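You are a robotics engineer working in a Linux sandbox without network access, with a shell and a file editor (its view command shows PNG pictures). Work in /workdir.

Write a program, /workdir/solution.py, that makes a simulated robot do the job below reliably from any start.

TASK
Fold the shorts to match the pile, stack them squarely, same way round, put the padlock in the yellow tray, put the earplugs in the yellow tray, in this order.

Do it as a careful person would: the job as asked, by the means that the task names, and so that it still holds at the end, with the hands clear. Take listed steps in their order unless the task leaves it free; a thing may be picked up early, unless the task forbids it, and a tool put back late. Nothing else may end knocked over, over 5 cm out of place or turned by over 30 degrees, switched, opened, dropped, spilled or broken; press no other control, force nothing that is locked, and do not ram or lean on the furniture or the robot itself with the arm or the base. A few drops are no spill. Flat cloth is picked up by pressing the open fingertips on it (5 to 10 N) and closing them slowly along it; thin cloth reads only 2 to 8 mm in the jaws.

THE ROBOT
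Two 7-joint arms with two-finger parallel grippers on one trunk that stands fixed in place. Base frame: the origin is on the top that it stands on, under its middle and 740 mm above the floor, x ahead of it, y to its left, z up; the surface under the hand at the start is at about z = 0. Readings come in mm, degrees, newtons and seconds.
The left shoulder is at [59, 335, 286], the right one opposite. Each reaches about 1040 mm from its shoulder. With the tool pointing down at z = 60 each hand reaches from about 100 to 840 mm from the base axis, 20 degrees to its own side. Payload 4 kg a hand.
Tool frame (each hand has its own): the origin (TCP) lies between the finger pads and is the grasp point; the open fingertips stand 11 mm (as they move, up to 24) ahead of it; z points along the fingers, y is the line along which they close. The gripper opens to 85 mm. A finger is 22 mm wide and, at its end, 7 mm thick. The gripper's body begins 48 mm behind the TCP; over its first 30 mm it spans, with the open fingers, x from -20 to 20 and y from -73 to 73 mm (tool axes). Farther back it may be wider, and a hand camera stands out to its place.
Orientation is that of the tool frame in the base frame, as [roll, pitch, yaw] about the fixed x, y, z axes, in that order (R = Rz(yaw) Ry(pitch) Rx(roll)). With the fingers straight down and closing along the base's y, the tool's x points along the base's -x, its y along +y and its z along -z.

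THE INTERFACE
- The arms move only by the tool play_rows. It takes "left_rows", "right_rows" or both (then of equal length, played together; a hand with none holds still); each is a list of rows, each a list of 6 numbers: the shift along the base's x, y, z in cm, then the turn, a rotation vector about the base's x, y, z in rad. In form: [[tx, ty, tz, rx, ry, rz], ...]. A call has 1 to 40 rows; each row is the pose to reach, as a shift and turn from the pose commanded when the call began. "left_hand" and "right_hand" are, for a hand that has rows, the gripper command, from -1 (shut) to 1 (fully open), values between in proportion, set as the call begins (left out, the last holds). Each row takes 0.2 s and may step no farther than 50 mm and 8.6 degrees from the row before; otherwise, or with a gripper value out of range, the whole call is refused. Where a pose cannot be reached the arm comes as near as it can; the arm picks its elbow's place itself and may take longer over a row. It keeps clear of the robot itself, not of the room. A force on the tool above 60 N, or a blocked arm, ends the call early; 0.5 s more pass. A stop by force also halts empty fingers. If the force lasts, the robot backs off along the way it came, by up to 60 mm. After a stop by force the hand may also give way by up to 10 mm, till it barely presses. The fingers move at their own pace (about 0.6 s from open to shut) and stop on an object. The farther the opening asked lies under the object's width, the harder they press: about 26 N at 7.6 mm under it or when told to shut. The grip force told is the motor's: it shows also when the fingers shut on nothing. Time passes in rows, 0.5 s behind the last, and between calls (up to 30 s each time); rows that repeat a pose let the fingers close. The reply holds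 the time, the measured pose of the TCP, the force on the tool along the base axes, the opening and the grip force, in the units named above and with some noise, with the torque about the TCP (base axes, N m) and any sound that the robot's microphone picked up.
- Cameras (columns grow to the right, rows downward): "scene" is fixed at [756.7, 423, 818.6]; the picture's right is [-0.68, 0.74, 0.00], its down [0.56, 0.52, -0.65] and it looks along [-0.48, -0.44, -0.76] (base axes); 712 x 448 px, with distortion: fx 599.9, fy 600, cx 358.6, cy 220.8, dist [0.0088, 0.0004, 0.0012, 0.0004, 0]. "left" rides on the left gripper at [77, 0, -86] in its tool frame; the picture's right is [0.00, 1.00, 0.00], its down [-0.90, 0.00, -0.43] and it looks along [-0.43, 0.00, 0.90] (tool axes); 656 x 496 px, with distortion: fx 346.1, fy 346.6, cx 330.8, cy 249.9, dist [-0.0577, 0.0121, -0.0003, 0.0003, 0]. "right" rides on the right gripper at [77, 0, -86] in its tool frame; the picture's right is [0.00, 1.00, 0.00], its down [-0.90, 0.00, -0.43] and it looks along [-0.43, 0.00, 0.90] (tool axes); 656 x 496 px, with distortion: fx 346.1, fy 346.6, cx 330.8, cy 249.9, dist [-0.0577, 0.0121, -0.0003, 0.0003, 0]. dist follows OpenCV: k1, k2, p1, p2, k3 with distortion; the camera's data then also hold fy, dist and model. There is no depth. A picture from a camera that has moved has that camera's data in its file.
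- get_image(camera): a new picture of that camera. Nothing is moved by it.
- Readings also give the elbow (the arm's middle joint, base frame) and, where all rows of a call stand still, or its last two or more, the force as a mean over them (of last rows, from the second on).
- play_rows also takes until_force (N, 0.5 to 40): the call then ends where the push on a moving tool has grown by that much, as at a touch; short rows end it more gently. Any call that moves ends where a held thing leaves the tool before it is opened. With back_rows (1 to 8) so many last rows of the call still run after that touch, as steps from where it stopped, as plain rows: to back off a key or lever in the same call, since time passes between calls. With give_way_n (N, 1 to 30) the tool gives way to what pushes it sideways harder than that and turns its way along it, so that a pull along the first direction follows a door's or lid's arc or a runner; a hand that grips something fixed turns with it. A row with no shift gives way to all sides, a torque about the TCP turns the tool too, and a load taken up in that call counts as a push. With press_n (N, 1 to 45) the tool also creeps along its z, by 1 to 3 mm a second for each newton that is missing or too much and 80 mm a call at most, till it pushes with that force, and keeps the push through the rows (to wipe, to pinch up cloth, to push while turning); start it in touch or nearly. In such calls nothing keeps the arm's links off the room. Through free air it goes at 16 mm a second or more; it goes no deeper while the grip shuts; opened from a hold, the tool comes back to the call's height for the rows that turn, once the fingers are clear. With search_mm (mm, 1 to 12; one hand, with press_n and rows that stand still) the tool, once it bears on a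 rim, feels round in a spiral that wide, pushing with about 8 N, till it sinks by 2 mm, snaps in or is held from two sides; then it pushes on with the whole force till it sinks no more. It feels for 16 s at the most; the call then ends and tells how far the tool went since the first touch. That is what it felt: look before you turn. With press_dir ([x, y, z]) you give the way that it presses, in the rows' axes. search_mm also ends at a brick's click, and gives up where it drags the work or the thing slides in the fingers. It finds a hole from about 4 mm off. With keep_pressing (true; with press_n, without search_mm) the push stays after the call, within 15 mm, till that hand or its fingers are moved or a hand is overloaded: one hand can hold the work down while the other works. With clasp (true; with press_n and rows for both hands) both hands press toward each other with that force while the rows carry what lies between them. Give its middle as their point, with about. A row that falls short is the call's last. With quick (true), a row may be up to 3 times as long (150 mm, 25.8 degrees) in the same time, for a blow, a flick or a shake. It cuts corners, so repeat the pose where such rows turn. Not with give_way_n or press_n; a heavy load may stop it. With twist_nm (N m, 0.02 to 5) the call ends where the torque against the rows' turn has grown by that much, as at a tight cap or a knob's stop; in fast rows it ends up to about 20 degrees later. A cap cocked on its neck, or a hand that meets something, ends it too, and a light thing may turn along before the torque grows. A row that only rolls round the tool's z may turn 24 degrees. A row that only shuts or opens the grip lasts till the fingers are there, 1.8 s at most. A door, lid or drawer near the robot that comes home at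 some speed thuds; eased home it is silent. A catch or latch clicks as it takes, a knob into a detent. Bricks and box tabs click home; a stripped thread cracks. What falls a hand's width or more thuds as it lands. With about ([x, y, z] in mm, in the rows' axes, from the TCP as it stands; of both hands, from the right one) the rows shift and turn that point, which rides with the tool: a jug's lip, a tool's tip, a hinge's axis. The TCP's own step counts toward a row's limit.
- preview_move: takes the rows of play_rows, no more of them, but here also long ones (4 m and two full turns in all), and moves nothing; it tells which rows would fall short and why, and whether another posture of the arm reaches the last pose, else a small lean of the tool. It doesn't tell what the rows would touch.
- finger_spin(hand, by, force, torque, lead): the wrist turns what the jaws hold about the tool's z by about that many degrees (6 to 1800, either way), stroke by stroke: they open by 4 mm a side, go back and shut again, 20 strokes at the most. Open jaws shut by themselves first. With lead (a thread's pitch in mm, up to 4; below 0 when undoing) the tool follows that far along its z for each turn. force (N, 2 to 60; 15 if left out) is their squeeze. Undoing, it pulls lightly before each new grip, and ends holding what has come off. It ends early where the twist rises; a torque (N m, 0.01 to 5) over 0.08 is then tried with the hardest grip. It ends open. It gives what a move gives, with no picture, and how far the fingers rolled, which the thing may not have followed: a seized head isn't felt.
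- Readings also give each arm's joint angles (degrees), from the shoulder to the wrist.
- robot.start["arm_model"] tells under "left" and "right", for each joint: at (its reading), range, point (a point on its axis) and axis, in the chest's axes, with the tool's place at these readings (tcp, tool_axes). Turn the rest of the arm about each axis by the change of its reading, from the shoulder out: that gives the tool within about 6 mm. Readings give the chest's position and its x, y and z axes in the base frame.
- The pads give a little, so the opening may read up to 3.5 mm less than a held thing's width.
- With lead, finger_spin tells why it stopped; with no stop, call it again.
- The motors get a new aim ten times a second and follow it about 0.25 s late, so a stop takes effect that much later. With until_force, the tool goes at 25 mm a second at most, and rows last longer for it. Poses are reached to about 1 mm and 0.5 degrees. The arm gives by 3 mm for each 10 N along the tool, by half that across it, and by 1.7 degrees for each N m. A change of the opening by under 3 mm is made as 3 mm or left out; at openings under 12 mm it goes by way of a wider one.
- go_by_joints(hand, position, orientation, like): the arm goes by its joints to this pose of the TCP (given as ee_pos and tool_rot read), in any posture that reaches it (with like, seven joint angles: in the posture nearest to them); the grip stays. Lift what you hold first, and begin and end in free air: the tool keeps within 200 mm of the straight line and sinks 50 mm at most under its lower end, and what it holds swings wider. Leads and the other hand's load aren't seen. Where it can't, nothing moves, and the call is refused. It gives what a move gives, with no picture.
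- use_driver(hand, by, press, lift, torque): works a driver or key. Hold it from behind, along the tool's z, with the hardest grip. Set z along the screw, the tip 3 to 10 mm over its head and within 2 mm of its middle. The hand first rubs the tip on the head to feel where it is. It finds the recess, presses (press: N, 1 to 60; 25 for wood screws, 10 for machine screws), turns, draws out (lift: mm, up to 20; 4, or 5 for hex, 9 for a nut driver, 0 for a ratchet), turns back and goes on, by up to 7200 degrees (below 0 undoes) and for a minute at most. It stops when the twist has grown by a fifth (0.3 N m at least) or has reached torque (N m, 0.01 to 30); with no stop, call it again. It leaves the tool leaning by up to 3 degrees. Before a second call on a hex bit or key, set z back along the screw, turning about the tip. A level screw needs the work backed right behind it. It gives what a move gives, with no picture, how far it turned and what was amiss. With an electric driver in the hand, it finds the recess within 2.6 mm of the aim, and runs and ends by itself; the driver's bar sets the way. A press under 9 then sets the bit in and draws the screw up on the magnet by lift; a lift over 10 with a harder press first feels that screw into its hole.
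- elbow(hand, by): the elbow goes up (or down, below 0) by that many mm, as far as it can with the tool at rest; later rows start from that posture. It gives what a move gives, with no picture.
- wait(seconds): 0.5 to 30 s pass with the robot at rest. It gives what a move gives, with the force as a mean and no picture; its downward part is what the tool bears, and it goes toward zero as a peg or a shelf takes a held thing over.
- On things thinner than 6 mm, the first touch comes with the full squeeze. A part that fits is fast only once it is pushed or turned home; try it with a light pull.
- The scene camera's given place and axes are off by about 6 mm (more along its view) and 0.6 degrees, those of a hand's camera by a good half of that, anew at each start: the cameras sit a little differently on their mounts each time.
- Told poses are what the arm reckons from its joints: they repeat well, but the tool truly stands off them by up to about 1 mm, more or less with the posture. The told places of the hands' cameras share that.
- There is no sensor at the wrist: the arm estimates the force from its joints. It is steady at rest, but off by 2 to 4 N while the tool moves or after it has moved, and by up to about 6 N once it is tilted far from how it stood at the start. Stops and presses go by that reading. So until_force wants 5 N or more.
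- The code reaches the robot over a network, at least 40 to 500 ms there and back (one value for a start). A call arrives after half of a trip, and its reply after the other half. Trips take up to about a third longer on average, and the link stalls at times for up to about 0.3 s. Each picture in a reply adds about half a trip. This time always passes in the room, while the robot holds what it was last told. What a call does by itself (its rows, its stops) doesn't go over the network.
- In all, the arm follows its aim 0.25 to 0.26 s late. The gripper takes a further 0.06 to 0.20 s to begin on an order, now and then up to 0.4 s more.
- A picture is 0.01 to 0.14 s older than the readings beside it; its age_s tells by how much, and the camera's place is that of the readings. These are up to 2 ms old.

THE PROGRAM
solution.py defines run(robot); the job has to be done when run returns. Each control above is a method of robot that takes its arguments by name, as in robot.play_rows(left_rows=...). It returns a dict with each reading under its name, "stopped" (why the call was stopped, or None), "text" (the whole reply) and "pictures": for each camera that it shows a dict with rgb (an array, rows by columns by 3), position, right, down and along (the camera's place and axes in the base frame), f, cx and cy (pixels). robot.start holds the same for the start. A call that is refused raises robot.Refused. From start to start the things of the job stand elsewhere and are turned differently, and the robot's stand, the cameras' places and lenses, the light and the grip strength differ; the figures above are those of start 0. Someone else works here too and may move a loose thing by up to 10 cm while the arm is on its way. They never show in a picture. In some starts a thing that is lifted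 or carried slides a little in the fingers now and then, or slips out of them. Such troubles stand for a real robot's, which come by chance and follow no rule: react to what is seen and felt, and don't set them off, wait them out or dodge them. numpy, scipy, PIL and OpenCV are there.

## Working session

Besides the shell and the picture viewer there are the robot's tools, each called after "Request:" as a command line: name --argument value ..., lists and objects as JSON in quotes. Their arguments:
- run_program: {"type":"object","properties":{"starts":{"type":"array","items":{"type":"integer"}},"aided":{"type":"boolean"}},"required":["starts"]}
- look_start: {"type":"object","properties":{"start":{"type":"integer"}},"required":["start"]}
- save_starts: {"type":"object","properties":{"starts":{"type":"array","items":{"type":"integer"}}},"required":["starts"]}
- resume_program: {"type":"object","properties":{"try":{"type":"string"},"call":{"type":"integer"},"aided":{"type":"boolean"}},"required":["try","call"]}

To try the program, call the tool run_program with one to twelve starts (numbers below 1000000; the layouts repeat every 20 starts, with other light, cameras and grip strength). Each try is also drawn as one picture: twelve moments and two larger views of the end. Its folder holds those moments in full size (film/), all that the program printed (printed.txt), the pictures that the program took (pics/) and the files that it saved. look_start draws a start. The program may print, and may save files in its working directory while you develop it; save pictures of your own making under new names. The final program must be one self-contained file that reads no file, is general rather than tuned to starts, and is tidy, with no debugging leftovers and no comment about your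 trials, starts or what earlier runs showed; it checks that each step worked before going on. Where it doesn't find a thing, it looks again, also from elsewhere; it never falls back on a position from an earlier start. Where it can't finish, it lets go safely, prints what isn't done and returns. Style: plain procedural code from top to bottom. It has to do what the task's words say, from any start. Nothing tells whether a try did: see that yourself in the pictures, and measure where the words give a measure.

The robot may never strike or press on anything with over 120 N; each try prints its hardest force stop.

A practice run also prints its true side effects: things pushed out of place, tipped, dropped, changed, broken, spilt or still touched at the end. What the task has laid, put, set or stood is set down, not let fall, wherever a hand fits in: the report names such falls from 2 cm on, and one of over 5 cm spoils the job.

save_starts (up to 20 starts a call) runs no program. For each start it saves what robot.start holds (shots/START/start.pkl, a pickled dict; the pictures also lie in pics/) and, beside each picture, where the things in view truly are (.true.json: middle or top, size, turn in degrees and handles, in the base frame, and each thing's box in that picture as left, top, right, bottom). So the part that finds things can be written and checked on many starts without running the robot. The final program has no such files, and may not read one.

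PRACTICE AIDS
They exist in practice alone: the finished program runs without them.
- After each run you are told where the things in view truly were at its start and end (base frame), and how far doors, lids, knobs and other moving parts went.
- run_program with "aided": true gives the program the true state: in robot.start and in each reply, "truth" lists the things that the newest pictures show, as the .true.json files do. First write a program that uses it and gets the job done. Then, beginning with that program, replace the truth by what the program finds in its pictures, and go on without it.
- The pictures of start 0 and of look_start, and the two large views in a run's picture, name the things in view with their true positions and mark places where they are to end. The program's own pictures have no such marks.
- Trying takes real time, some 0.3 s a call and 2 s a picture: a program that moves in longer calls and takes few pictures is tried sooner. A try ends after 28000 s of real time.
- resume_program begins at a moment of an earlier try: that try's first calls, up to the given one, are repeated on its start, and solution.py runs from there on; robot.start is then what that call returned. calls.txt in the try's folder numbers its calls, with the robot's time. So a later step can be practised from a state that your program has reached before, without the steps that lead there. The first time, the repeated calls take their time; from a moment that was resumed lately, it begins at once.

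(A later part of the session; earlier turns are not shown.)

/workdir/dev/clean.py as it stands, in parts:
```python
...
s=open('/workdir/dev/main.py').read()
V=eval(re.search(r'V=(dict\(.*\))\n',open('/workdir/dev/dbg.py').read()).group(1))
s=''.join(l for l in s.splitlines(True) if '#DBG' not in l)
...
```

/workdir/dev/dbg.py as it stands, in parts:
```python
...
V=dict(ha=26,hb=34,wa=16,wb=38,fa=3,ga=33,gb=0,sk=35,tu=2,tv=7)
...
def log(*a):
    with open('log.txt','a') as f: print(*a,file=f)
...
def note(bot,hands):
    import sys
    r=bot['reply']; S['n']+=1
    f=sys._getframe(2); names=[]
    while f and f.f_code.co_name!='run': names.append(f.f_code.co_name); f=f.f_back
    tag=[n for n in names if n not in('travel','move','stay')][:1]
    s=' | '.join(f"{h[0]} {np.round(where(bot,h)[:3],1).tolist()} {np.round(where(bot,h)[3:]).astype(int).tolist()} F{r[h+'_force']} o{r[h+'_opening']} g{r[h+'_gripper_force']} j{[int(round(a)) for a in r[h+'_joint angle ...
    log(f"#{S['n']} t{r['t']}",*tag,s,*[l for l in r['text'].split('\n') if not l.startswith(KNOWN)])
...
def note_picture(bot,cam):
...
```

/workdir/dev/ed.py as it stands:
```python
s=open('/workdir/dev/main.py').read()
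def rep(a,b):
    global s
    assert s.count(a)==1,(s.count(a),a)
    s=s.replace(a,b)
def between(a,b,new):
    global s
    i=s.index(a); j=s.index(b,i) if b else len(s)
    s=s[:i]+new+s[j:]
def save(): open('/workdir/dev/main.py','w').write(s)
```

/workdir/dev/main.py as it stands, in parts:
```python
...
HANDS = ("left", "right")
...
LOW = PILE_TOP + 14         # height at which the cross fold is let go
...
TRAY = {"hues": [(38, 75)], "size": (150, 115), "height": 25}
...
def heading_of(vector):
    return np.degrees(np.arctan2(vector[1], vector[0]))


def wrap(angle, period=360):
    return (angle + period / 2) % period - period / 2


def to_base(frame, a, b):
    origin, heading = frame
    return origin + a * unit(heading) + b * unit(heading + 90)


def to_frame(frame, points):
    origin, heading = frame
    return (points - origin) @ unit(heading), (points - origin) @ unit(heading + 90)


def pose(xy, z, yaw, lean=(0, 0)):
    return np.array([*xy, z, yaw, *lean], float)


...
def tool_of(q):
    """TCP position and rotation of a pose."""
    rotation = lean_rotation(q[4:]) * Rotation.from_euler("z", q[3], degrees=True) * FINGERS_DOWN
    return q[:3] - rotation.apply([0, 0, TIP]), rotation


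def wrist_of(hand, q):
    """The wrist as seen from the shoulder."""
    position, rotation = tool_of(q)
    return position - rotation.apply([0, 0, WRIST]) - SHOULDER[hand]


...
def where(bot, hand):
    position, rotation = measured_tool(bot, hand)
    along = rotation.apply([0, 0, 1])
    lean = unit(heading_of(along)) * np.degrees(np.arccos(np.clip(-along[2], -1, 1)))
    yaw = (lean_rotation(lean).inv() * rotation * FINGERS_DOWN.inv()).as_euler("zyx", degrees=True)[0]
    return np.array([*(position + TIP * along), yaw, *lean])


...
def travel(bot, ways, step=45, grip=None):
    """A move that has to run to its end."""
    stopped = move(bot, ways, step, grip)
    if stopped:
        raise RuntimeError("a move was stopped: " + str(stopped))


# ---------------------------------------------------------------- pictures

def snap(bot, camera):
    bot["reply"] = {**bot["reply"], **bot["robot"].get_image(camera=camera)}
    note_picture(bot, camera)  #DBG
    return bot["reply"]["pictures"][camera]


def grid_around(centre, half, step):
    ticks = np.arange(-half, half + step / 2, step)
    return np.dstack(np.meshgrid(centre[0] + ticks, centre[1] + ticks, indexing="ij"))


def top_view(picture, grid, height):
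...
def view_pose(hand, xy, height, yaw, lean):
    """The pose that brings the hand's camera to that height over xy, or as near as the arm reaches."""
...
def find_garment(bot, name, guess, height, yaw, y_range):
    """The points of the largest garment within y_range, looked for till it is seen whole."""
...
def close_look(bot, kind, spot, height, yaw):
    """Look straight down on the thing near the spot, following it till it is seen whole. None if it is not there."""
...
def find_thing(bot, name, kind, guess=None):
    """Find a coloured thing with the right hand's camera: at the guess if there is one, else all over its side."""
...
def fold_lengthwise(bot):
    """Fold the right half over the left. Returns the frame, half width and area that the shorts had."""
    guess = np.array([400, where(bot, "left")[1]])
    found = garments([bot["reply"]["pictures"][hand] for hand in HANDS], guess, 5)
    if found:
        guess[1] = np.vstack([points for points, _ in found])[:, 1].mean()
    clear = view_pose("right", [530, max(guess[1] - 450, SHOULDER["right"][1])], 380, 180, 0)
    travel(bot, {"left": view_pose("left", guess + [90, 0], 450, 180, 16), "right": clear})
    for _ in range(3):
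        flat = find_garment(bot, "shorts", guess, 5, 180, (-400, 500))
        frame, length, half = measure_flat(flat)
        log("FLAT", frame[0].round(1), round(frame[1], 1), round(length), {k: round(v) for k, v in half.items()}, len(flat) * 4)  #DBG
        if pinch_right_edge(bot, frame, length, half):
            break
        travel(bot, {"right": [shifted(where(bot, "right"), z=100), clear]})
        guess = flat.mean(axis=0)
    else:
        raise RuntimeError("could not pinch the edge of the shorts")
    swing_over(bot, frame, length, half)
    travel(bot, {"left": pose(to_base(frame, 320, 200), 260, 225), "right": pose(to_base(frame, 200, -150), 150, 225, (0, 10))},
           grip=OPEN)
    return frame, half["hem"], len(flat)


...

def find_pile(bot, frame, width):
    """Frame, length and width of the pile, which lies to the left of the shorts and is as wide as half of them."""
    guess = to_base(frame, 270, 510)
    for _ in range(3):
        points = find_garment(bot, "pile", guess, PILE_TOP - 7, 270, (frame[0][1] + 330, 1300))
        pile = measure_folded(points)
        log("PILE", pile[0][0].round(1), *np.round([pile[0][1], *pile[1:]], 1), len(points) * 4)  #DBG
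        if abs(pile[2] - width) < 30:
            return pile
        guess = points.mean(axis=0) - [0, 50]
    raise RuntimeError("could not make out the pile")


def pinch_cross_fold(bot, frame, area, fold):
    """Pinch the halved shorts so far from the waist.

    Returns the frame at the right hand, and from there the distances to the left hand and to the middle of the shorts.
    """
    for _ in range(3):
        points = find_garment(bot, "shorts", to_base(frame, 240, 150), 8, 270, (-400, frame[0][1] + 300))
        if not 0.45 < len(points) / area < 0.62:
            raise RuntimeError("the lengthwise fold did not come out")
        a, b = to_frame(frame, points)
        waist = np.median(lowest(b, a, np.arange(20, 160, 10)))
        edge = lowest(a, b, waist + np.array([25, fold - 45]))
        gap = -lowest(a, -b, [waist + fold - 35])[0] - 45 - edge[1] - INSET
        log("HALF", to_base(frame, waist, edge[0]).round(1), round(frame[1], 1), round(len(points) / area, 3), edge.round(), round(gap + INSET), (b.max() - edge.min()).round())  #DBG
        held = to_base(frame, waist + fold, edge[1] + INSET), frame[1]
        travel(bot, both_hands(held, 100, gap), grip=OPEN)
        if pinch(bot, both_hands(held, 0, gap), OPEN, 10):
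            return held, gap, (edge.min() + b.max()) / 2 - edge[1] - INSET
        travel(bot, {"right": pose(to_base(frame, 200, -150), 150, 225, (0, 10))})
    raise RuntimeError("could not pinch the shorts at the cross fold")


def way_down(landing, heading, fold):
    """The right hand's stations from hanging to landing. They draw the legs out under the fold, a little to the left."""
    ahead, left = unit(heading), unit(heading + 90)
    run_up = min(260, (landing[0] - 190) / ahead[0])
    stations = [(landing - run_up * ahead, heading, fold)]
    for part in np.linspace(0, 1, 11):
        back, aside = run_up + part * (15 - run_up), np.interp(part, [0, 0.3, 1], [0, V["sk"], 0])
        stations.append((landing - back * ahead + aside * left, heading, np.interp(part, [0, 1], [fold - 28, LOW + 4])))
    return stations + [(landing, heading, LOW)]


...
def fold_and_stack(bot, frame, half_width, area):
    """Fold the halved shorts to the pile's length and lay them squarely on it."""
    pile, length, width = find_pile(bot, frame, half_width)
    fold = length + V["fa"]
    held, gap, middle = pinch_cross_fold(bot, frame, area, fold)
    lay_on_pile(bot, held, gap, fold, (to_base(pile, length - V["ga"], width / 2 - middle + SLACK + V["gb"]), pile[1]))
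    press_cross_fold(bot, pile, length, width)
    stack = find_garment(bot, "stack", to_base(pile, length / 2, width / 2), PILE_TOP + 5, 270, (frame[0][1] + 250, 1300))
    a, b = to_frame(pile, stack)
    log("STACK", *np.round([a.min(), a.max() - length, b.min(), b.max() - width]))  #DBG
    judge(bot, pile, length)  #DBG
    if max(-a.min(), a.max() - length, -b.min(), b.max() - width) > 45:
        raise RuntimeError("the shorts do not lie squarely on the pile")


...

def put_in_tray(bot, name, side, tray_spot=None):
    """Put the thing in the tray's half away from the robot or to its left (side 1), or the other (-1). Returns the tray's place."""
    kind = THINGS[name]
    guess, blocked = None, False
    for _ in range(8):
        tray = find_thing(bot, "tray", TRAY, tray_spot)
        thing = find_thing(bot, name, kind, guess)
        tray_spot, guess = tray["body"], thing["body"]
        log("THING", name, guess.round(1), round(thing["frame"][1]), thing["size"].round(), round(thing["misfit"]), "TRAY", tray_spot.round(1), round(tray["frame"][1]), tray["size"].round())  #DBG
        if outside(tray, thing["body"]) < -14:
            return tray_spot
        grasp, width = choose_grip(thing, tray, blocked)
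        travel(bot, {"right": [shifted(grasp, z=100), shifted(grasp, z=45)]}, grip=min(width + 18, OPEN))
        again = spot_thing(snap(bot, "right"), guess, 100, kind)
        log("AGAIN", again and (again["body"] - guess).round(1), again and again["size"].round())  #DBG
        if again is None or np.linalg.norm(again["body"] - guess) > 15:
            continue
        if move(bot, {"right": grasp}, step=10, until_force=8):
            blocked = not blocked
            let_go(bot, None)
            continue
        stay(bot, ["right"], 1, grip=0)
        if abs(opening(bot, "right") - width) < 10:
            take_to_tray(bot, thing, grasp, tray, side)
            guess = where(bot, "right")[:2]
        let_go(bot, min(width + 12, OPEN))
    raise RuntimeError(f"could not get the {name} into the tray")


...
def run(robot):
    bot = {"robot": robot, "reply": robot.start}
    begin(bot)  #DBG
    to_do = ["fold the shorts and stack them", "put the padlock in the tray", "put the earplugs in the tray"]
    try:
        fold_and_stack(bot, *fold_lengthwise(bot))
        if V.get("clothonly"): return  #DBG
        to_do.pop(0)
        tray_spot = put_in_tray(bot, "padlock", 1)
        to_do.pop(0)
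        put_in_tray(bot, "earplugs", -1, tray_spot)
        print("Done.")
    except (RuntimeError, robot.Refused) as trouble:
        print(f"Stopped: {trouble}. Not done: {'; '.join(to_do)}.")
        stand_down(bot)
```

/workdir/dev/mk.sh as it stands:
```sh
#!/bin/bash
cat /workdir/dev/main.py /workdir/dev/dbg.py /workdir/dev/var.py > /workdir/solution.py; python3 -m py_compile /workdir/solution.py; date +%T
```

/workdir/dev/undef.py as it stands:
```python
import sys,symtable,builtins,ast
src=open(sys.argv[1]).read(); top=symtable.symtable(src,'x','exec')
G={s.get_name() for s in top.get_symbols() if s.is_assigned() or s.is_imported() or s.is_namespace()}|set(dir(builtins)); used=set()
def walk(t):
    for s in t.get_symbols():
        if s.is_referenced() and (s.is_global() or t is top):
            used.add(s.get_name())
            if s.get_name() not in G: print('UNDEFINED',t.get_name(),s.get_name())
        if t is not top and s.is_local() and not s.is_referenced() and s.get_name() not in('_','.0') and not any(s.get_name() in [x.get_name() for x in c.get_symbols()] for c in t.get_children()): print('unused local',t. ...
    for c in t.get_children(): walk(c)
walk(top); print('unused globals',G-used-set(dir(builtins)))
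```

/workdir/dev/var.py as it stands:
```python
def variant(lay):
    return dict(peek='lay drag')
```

View /workdir/dev/s.jpg

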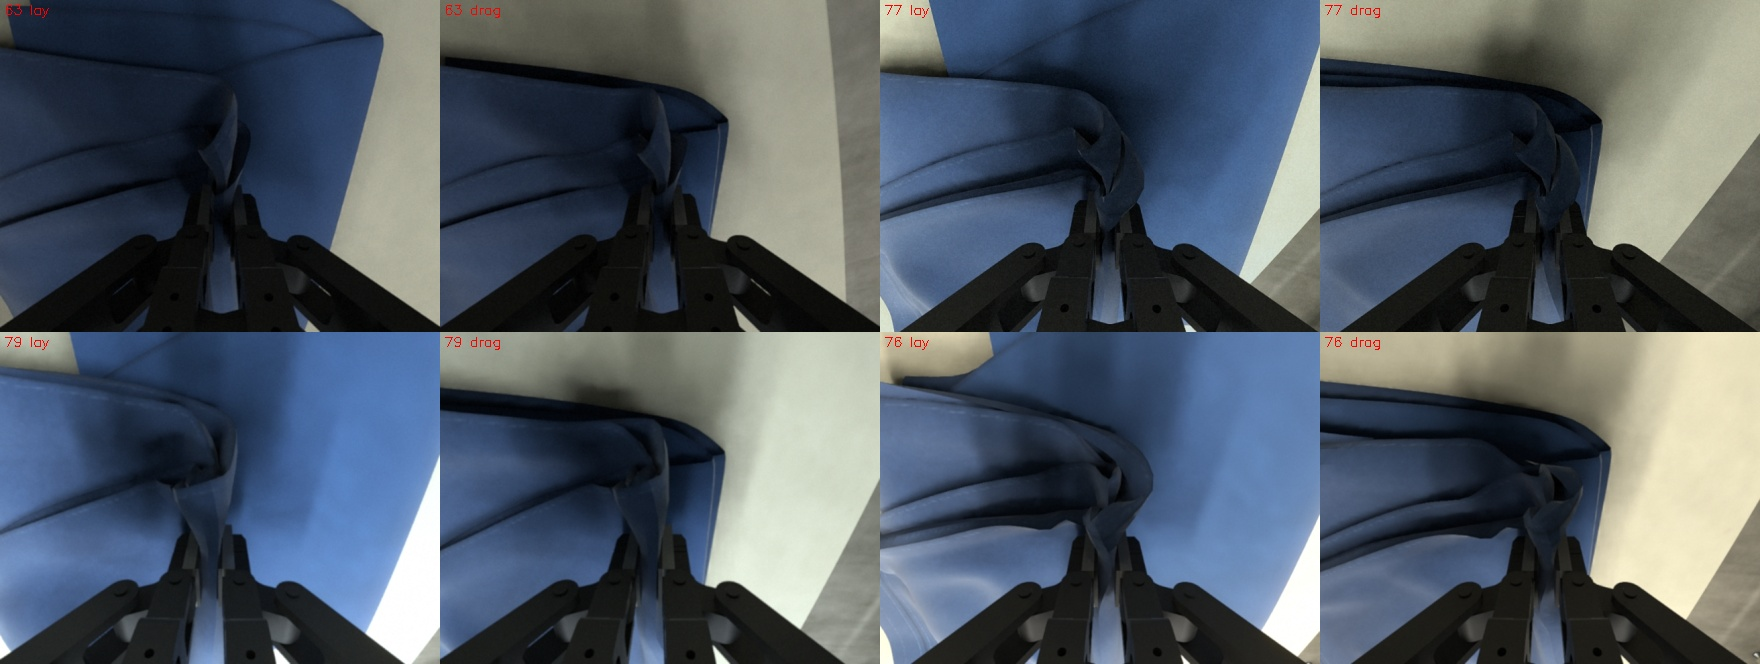

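```bash
cd /workdir; cp dev/main.py dev/main_021.py; python3 - <<'EOF'
exec(open('/workdir/dev/ed.py').read())
rep('''        raise RuntimeError("a move was stopped: " + str(stopped))
''','''        raise RuntimeError("a move was stopped: " + str(stopped))


def take_posture(bot, hand, q):
    """Go to the pose by the joints, with the elbow up and toward the hand. Later moves keep to that posture."""
    position, rotation = tool_of(q)
    bearing, side = heading_of(wrist_of(hand, q)), -1 if hand == "left" else 1
    like = [side * bearing, 30, 0, 90, 0, 60, side * wrap(q[3] - 180 - bearing)]
    try:
        bot["reply"] = bot["robot"].go_by_joints(hand=hand, position=position.tolist(), like=np.array(like).tolist(),
                                                 orientation=rotation.as_euler("xyz", degrees=True).tolist())
        note(bot, [hand])  #DBG
    except bot["robot"].Refused:
        log("REFUSED", hand)  #DBG
        travel(bot, {hand: q})
''')
rep('''def snap(bot, camera):
    bot["reply"] = {**bot["reply"], **bot["robot"].get_image(camera=camera)}
    note_picture(bot, camera)  #DBG
    return bot["reply"]["pictures"][camera]
''','''def snap(bot, hand):
    """A picture from the hand's camera, with its place corrected as far as its error is known."""
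    bot["reply"] = {**bot["reply"], **bot["robot"].get_image(camera=hand)}
    note_picture(bot, hand)  #DBG
    picture = bot["reply"]["pictures"][hand]
    error = to_base((0, where(bot, hand)[3] - 180), *bot["camera_error"][hand])
    return {**picture, "position": picture["position"] - np.append(error, 0)}


def calibrate(bot, hand, first, second):
    """Learn how far the camera is off, from where one thing seemed to lie when seen with a yaw of 180 and of 270."""
    error = np.linalg.solve([[1, 1], [-1, 1]], first - second)
    log("CALIB", hand, error.round(1))  #DBG
    if np.linalg.norm(error) < 20:
        bot["camera_error"][hand] += error
''')
rep('''    travel(bot, {"left": view_pose("left", guess + [90, 0], 450, 180, 16), "right": clear})
''','''    take_posture(bot, "right", clear)
    take_posture(bot, "left", view_pose("left", guess + [90, 0], 450, 180, 16))
''')
rep('''    travel(bot, {"left": pose(to_base(frame, 320, 200), 260, 225), "right"''','''    travel(bot, {"left": pose(to_base(frame, 320, 200), 260, 180), "right"''')
rep('''def find_pile(bot''','''def find_halved(bot, frame, area, yaw):
    """The points of the shorts after the lengthwise fold."""
    points = find_garment(bot, "shorts", to_base(frame, 240, 150), 8, yaw, (-400, frame[0][1] + 300))
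    if not 0.45 < len(points) / area < 0.62:
        raise RuntimeError("the lengthwise fold did not come out")
    return points


def find_pile(bot''')
rep('''        points = find_garment(bot, "shorts", to_base(frame, 240, 150), 8, 270, (-400, frame[0][1] + 300))
        if not 0.45 < len(points) / area < 0.62:
            raise RuntimeError("the lengthwise fold did not come out")
        a, b = to_frame(frame, points)
''','''        a, b = to_frame(frame, find_halved(bot, frame, area, 270))
''')
rep("round(len(points) / area, 3), edge","round(len(a) / area, 3), edge")
rep('''    pile, length, width = find_pile(bot, frame, half_width)
''','''    calibrate(bot, "left", *[find_halved(bot, frame, area, yaw).mean(axis=0) for yaw in (180, 270)])
    pile, length, width = find_pile(bot, frame, half_width)
''')
rep("[fold - 28, LOW + 4]",'[fold - V["tc"], LOW + 4]')
rep('''def put_in_tray(bot, name, side, tray_spot=None):
    """Put the thing in the tray's half away from the robot or to its left (side 1), or the other (-1). Returns the tray's place."""
''','''def find_tray(bot):
    """The tray's place. A second look at it, with the hand turned, calibrates the camera."""
    first = find_thing(bot, "tray", TRAY)
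    second = close_look(bot, TRAY, first["body"], 300, 270)
    if second:
        calibrate(bot, "right", first["body"], second["body"])
    return first["body"]


def put_in_tray(bot, name, tray_spot, side):
    """Put the thing in the tray's half away from the robot or to its left (side 1), or in the other half (side -1)."""
''')
rep("            return tray_spot\n","            return\n")
rep('''        tray_spot = put_in_tray(bot, "padlock", 1)
''','''        tray_spot = find_tray(bot)
        put_in_tray(bot, "padlock", tray_spot, 1)
''')
rep('put_in_tray(bot, "earplugs", -1, tray_spot)','put_in_tray(bot, "earplugs", tray_spot, -1)')
rep('''bot = {"robot": robot, "reply": robot.start}''','''bot = {"robot": robot, "reply": robot.start, "camera_error": {hand: np.zeros(2) for hand in HANDS}}''')
save()
d=open('/workdir/dev/dbg.py').read()
import re
d=re.sub(r'V=dict\(.*\)\n','V=dict(ha=26,hb=34,wa=16,wb=38,fa=3,ga=33,gb=0,sk=35,tu=2,tv=7,tc=52)\n',d,count=1)
open('/workdir/dev/dbg.py','w').write(d)
open('/workdir/dev/var.py','w').write('''def variant(lay):
    return dict(peek='over lay rfree drag')
''')
EOF
python3 - <<'EOF'
import numpy as np
e=np.array([3.,-7]); R=np.array([[0,-1],[1,0]]); print(np.linalg.solve([[1,1],[-1,1]], e-R@e))
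EOF
python3 dev/clean.py dev/clean_out.py; python3 dev/undef.py dev/clean_out.py | grep -v "unused local"; bash dev/mk.sh
```

```text
[ 3. -7.]
unused globals {'run'}
05:39:12
```

Request:
run_program --starts '[63,64,68,67,76,77,79,78,104,108,124,75]' --aided true

```text
start 63: the program ran to its end; ended at 231 s after 115 calls; force stops 0; side effects: none; picture: runs/022_start63/film.png
truly, at the start (base frame, mm): blue work shorts middle [372.0, 195.0, 3.0], its own corners (two of the hem, then the upper outer ends) [[610.0, -122.0, 7.0], [610.0, 512.0, 7.0], [130.0, 393.0, 7.0], [131.0, 0.0, 11.0]], the middle of its top edge [130.0, 195.0, 2.0], 100% lying open; padlock middle [544.0, -240.0, 9.0], turned 69.0 degrees; issue tray top [380.0, -195.0, 4.0], turned 90.0 degrees; earplugs middle [541.0, -174.0, 10.0], turned 86.0 degrees; yellow tray middle [380.0, -195.0, 13.0], turned 90.0 degrees
truly, at the end (base frame, mm): blue work shorts middle [396.0, 712.0, 42.0], its own corners (two of the hem, then the upper outer ends) [[398.0, 866.0, 33.0], [392.0, 890.0, 29.0], [276.0, 836.0, 36.0], [274.0, 808.0, 51.0]], the middle of its top edge [197.0, 657.0, 42.0], 32% lying open; padlock middle [408.0, -195.0, 13.0], turned 179.0 degrees; issue tray top [380.0, -195.0, 4.0], turned 90.0 degrees; earplugs middle [351.0, -196.0, 14.0], turned -180.0 degrees; yellow tray middle [380.0, -195.0, 13.0], turned 90.0 degrees; folded blue shorts middle [394.0, 731.0, 24.0], turned 69.0 degrees
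Done.

start 64: the program ran to its end; ended at 269 s after 171 calls; force stops 0; side effects: none; picture: runs/022_start64/film.png
truly, at the start (base frame, mm): blue work shorts middle [372.0, 145.0, 3.0], its own corners (two of the hem, then the upper outer ends) [[610.0, -172.0, 7.0], [610.0, 462.0, 7.0], [130.0, 343.0, 7.0], [131.0, -50.0, 11.0]], the middle of its top edge [130.0, 145.0, 2.0], 100% lying open; padlock middle [522.0, -288.0, 9.0], turned -1.0 degrees; issue tray top [380.0, -245.0, 4.0], turned 90.0 degrees; earplugs middle [591.0, -358.0, 10.0], turned 145.0 degrees; yellow tray middle [380.0, -245.0, 13.0], turned 90.0 degrees
truly, at the end (base frame, mm): blue work shorts middle [475.0, 659.0, 42.0], its own corners (two of the hem, then the upper outer ends) [[409.0, 808.0, 33.0], [388.0, 829.0, 13.0], [329.0, 715.0, 35.0], [326.0, 695.0, 55.0]], the middle of its top edge [331.0, 520.0, 35.0], 31% lying open; padlock middle [411.0, -246.0, 13.0], turned -1.0 degrees; issue tray top [380.0, -245.0, 4.0], turned 90.0 degrees; earplugs middle [352.0, -245.0, 14.0], turned -180.0 degrees; yellow tray middle [380.0, -245.0, 13.0], turned 90.0 degrees; folded blue shorts middle [464.0, 675.0, 24.0], turned 91.0 degrees; folded blue shorts middle [469.0, 681.0, 8.0], turned 89.0 degrees
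Done.

start 68: the program ran to its end; ended at 202 s after 115 calls; force stops 0; side effects: none; picture: runs/022_start68/film.png
truly, at the start (base frame, mm): blue work shorts middle [372.0, 95.0, 3.0], its own corners (two of the hem, then the upper outer ends) [[610.0, -222.0, 7.0], [610.0, 412.0, 7.0], [130.0, 293.0, 7.0], [131.0, -100.0, 11.0]], the middle of its top edge [130.0, 95.0, 2.0], 100% lying open; padlock middle [612.0, -283.0, 9.0], turned -137.0 degrees; issue tray top [380.0, -295.0, 4.0], turned 90.0 degrees; earplugs middle [512.0, -266.0, 10.0], turned 79.0 degrees; yellow tray middle [380.0, -295.0, 13.0], turned 90.0 degrees
truly, at the end (base frame, mm): blue work shorts middle [408.0, 622.0, 41.0], its own corners (two of the hem, then the upper outer ends) [[358.0, 774.0, 33.0], [338.0, 796.0, 26.0], [252.0, 676.0, 33.0], [257.0, 671.0, 54.0]], the middle of its top edge [255.0, 483.0, 40.0], 32% lying open; padlock middle [411.0, -296.0, 13.0], turned -1.0 degrees; issue tray top [380.0, -295.0, 4.0], turned 90.0 degrees; earplugs middle [353.0, -296.0, 14.0], turned 180.0 degrees; yellow tray middle [380.0, -295.0, 13.0], turned 90.0 degrees; folded blue shorts middle [387.0, 636.0, 24.0], turned 88.0 degrees; folded blue shorts middle [393.0, 642.0, 8.0], turned 86.0 degrees
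Done.

start 67: the program ran to its end; ended at 188 s after 116 calls; force stops 0; side effects: none; picture: runs/022_start67/film.png
truly, at the start (base frame, mm): blue work shorts middle [372.0, 295.0, 3.0], its own corners (two of the hem, then the upper outer ends) [[610.0, -22.0, 7.0], [610.0, 612.0, 7.0], [130.0, 493.0, 7.0], [131.0, 100.0, 11.0]], the middle of its top edge [130.0, 295.0, 2.0], 100% lying open; padlock middle [563.0, -235.0, 9.0], turned 135.0 degrees; issue tray top [380.0, -95.0, 4.0], turned 90.0 degrees; earplugs middle [583.0, -116.0, 10.0], turned 100.0 degrees; yellow tray middle [380.0, -95.0, 13.0], turned 90.0 degrees
truly, at the end (base frame, mm): blue work shorts middle [366.0, 811.0, 41.0], its own corners (two of the hem, then the upper outer ends) [[262.0, 933.0, 33.0], [237.0, 946.0, 29.0], [202.0, 811.0, 33.0], [218.0, 829.0, 54.0]], the middle of its top edge [260.0, 649.0, 55.0], 32% lying open; padlock middle [409.0, -93.0, 13.0], turned -180.0 degrees; issue tray top [380.0, -95.0, 4.0], turned 90.0 degrees; earplugs middle [352.0, -95.0, 14.0], turned -180.0 degrees; yellow tray middle [380.0, -95.0, 13.0], turned 90.0 degrees; folded blue shorts middle [339.0, 824.0, 24.0], turned 107.0 degrees
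Done.

start 76: the program ran to its end; ended at 198 s after 115 calls; force stops 0; side effects: none; picture: runs/022_start76/film.png
truly, at the start (base frame, mm): blue work shorts middle [372.0, 295.0, 3.0], its own corners (two of the hem, then the upper outer ends) [[610.0, -22.0, 7.0], [610.0, 612.0, 7.0], [130.0, 493.0, 7.0], [131.0, 100.0, 11.0]], the middle of its top edge [130.0, 295.0, 2.0], 100% lying open; padlock middle [524.0, -200.0, 9.0], turned -96.0 degrees; issue tray top [380.0, -95.0, 4.0], turned 90.0 degrees; earplugs middle [592.0, -117.0, 10.0], turned 100.0 degrees; yellow tray middle [380.0, -95.0, 13.0], turned 90.0 degrees
truly, at the end (base frame, mm): blue work shorts middle [417.0, 791.0, 42.0], its own corners (two of the hem, then the upper outer ends) [[324.0, 934.0, 33.0], [301.0, 944.0, 35.0], [261.0, 818.0, 36.0], [264.0, 800.0, 57.0]], the middle of its top edge [303.0, 628.0, 39.0], 30% lying open; padlock middle [408.0, -96.0, 13.0], turned 0.0 degrees; issue tray top [380.0, -95.0, 4.0], turned 90.0 degrees; earplugs middle [351.0, -94.0, 14.0], turned -180.0 degrees; yellow tray middle [380.0, -95.0, 13.0], turned 90.0 degrees; folded blue shorts middle [393.0, 810.0, 24.0], turned 98.0 degrees; folded blue shorts middle [396.0, 816.0, 8.0], turned 95.0 degrees
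Done.

start 77: the program ran to its end; ended at 219 s after 115 calls; force stops 0; side effects: none; picture: runs/022_start77/film.png
truly, at the start (base frame, mm): blue work shorts middle [372.0, 195.0, 3.0], its own corners (two of the hem, then the upper outer ends) [[610.0, -122.0, 7.0], [610.0, 512.0, 7.0], [130.0, 393.0, 7.0], [131.0, 0.0, 11.0]], the middle of its top edge [130.0, 195.0, 2.0], 100% lying open; padlock middle [524.0, -198.0, 9.0], turned -12.0 degrees; issue tray top [380.0, -195.0, 4.0], turned 90.0 degrees; earplugs middle [606.0, -202.0, 10.0], turned -118.0 degrees; yellow tray middle [380.0, -195.0, 13.0], turned 90.0 degrees
truly, at the end (base frame, mm): blue work shorts middle [456.0, 714.0, 41.0], its own corners (two of the hem, then the upper outer ends) [[346.0, 828.0, 33.0], [317.0, 851.0, 30.0], [285.0, 717.0, 36.0], [298.0, 697.0, 55.0]], the middle of its top edge [356.0, 534.0, 42.0], 33% lying open; padlock middle [411.0, -195.0, 13.0], turned -1.0 degrees; issue tray top [380.0, -195.0, 4.0], turned 90.0 degrees; earplugs middle [353.0, -196.0, 14.0], turned 0.0 degrees; yellow tray middle [380.0, -195.0, 13.0], turned 90.0 degrees
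Done.

start 79: the program ran to its end; ended at 247 s after 114 calls; force stops 0; side effects: none; picture: runs/022_start79/film.png
truly, at the start (base frame, mm): blue work shorts middle [372.0, 295.0, 3.0], its own corners (two of the hem, then the upper outer ends) [[610.0, -22.0, 7.0], [610.0, 612.0, 7.0], [130.0, 493.0, 7.0], [131.0, 100.0, 11.0]], the middle of its top edge [130.0, 295.0, 2.0], 100% lying open; padlock middle [513.0, -200.0, 9.0], turned -44.0 degrees; issue tray top [380.0, -95.0, 4.0], turned 90.0 degrees; earplugs middle [518.0, -95.0, 10.0], turned -21.0 degrees; yellow tray middle [380.0, -95.0, 13.0], turned 90.0 degrees
truly, at the end (base frame, mm): blue work shorts middle [410.0, 787.0, 42.0], its own corners (two of the hem, then the upper outer ends) [[330.0, 927.0, 33.0], [305.0, 938.0, 16.0], [250.0, 823.0, 36.0], [270.0, 827.0, 50.0]], the middle of its top edge [281.0, 639.0, 49.0], 31% lying open; padlock middle [410.0, -97.0, 13.0], turned -1.0 degrees; issue tray top [380.0, -95.0, 4.0], turned 90.0 degrees; earplugs middle [351.0, -97.0, 14.0], turned 0.0 degrees; yellow tray middle [380.0, -95.0, 13.0], turned 90.0 degrees; folded blue shorts middle [393.0, 801.0, 24.0], turned 95.0 degrees; folded blue shorts middle [397.0, 807.0, 8.0], turned 93.0 degrees
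Done.

start 78: the program ran to its end; ended at 208 s after 115 calls; force stops 0; side effects: none; picture: runs/022_start78/film.png
truly, at the start (base frame, mm): blue work shorts middle [372.0, 295.0, 3.0], its own corners (two of the hem, then the upper outer ends) [[610.0, -22.0, 7.0], [610.0, 612.0, 7.0], [130.0, 493.0, 7.0], [131.0, 100.0, 11.0]], the middle of its top edge [130.0, 295.0, 2.0], 100% lying open; padlock middle [546.0, -61.0, 9.0], turned 103.0 degrees; issue tray top [380.0, -95.0, 4.0], turned 90.0 degrees; earplugs middle [472.0, -255.0, 10.0], turned 173.0 degrees; yellow tray middle [380.0, -95.0, 13.0], turned 90.0 degrees
truly, at the end (base frame, mm): blue work shorts middle [403.0, 824.0, 42.0], its own corners (two of the hem, then the upper outer ends) [[317.0, 962.0, 33.0], [292.0, 979.0, 32.0], [236.0, 843.0, 36.0], [250.0, 835.0, 60.0]], the middle of its top edge [281.0, 660.0, 48.0], 31% lying open; padlock middle [409.0, -93.0, 13.0], turned -178.0 degrees; issue tray top [380.0, -95.0, 4.0], turned 90.0 degrees; earplugs middle [351.0, -94.0, 14.0], turned -180.0 degrees; yellow tray middle [380.0, -95.0, 13.0], turned 90.0 degrees; folded blue shorts middle [385.0, 834.0, 24.0], turned 102.0 degrees; folded blue shorts middle [388.0, 840.0, 8.0], turned 99.0 degrees
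Done.

start 104: the program ran to its end; ended at 198 s after 115 calls; force stops 0; side effects: none; picture: runs/022_start104/film.png
truly, at the start (base frame, mm): blue work shorts middle [372.0, 145.0, 3.0], its own corners (two of the hem, then the upper outer ends) [[610.0, -172.0, 7.0], [610.0, 462.0, 7.0], [130.0, 343.0, 7.0], [131.0, -50.0, 11.0]], the middle of its top edge [130.0, 145.0, 2.0], 100% lying open; padlock middle [522.0, -288.0, 9.0], turned -1.0 degrees; issue tray top [380.0, -245.0, 4.0], turned 90.0 degrees; earplugs middle [591.0, -358.0, 10.0], turned 145.0 degrees; yellow tray middle [380.0, -245.0, 13.0], turned 90.0 degrees
truly, at the end (base frame, mm): blue work shorts middle [481.0, 655.0, 41.0], its own corners (two of the hem, then the upper outer ends) [[411.0, 804.0, 33.0], [387.0, 821.0, 27.0], [320.0, 696.0, 35.0], [327.0, 684.0, 49.0]], the middle of its top edge [343.0, 503.0, 40.0], 32% lying open; padlock middle [410.0, -245.0, 13.0], turned -1.0 degrees; issue tray top [380.0, -245.0, 4.0], turned 90.0 degrees; earplugs middle [352.0, -244.0, 14.0], turned -180.0 degrees; yellow tray middle [380.0, -245.0, 13.0], turned 90.0 degrees; folded blue shorts middle [464.0, 675.0, 24.0], turned 91.0 degrees; folded blue shorts middle [469.0, 681.0, 8.0], turned 89.0 degrees
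Done.

start 108: the program ran to its end; ended at 242 s after 115 calls; force stops 0; side effects: none; picture: runs/022_start108/film.png
truly, at the start (base frame, mm): blue work shorts middle [372.0, 95.0, 3.0], its own corners (two of the hem, then the upper outer ends) [[610.0, -222.0, 7.0], [610.0, 412.0, 7.0], [130.0, 293.0, 7.0], [131.0, -100.0, 11.0]], the middle of its top edge [130.0, 95.0, 2.0], 100% lying open; padlock middle [612.0, -283.0, 9.0], turned -137.0 degrees; issue tray top [380.0, -295.0, 4.0], turned 90.0 degrees; earplugs middle [512.0, -266.0, 10.0], turned 79.0 degrees; yellow tray middle [380.0, -295.0, 13.0], turned 90.0 degrees
truly, at the end (base frame, mm): blue work shorts middle [407.0, 620.0, 42.0], its own corners (two of the hem, then the upper outer ends) [[357.0, 783.0, 33.0], [336.0, 806.0, 29.0], [258.0, 662.0, 36.0], [254.0, 659.0, 52.0]], the middle of its top edge [262.0, 476.0, 47.0], 30% lying open; padlock middle [410.0, -295.0, 13.0], turned -1.0 degrees; issue tray top [380.0, -295.0, 4.0], turned 90.0 degrees; earplugs middle [352.0, -294.0, 14.0], turned -180.0 degrees; yellow tray middle [380.0, -295.0, 13.0], turned 90.0 degrees; folded blue shorts middle [387.0, 636.0, 24.0], turned 88.0 degrees; folded blue shorts middle [393.0, 642.0, 8.0], turned 86.0 degrees
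Done.

start 124: the program ran to its end; ended at 213 s after 115 calls; force stops 0; side effects: none; picture: runs/022_start124/film.png
truly, at the start (base frame, mm): blue work shorts middle [372.0, 145.0, 3.0], its own corners (two of the hem, then the upper outer ends) [[610.0, -172.0, 7.0], [610.0, 462.0, 7.0], [130.0, 343.0, 7.0], [131.0, -50.0, 11.0]], the middle of its top edge [130.0, 145.0, 2.0], 100% lying open; padlock middle [522.0, -288.0, 9.0], turned -1.0 degrees; issue tray top [380.0, -245.0, 4.0], turned 90.0 degrees; earplugs middle [591.0, -358.0, 10.0], turned 145.0 degrees; yellow tray middle [380.0, -245.0, 13.0], turned 90.0 degrees
truly, at the end (base frame, mm): blue work shorts middle [477.0, 656.0, 41.0], its own corners (two of the hem, then the upper outer ends) [[413.0, 800.0, 33.0], [384.0, 807.0, 24.0], [318.0, 709.0, 39.0], [327.0, 698.0, 54.0]], the middle of its top edge [327.0, 518.0, 46.0], 31% lying open; padlock middle [411.0, -246.0, 13.0], turned -2.0 degrees; issue tray top [380.0, -245.0, 4.0], turned 90.0 degrees; earplugs middle [352.0, -243.0, 14.0], turned -180.0 degrees; yellow tray middle [380.0, -245.0, 13.0], turned 90.0 degrees; folded blue shorts middle [464.0, 675.0, 24.0], turned 92.0 degrees; folded blue shorts middle [469.0, 681.0, 8.0], turned 89.0 degrees
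Done.

start 75: the program ran to its end; ended at 233 s after 115 calls; force stops 0; side effects: none; picture: runs/022_start75/film.png
truly, at the start (base frame, mm): blue work shorts middle [372.0, 295.0, 3.0], its own corners (two of the hem, then the upper outer ends) [[610.0, -22.0, 7.0], [610.0, 612.0, 7.0], [130.0, 493.0, 7.0], [131.0, 100.0, 11.0]], the middle of its top edge [130.0, 295.0, 2.0], 100% lying open; padlock middle [510.0, -99.0, 9.0], turned 86.0 degrees; issue tray top [380.0, -95.0, 4.0], turned 90.0 degrees; earplugs middle [495.0, -232.0, 10.0], turned -135.0 degrees; yellow tray middle [380.0, -95.0, 13.0], turned 90.0 degrees
truly, at the end (base frame, mm): blue work shorts middle [451.0, 775.0, 42.0], its own corners (two of the hem, then the upper outer ends) [[373.0, 930.0, 35.0], [337.0, 920.0, 28.0], [293.0, 804.0, 36.0], [299.0, 804.0, 54.0]], the middle of its top edge [325.0, 620.0, 47.0], 31% lying open; padlock middle [408.0, -94.0, 13.0], turned -179.0 degrees; issue tray top [380.0, -95.0, 4.0], turned 90.0 degrees; earplugs middle [351.0, -94.0, 14.0], turned 0.0 degrees; yellow tray middle [380.0, -95.0, 13.0], turned 90.0 degrees; folded blue shorts middle [432.0, 794.0, 24.0], turned 95.0 degrees; folded blue shorts middle [436.0, 800.0, 8.0], turned 92.0 degrees
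Done.
```

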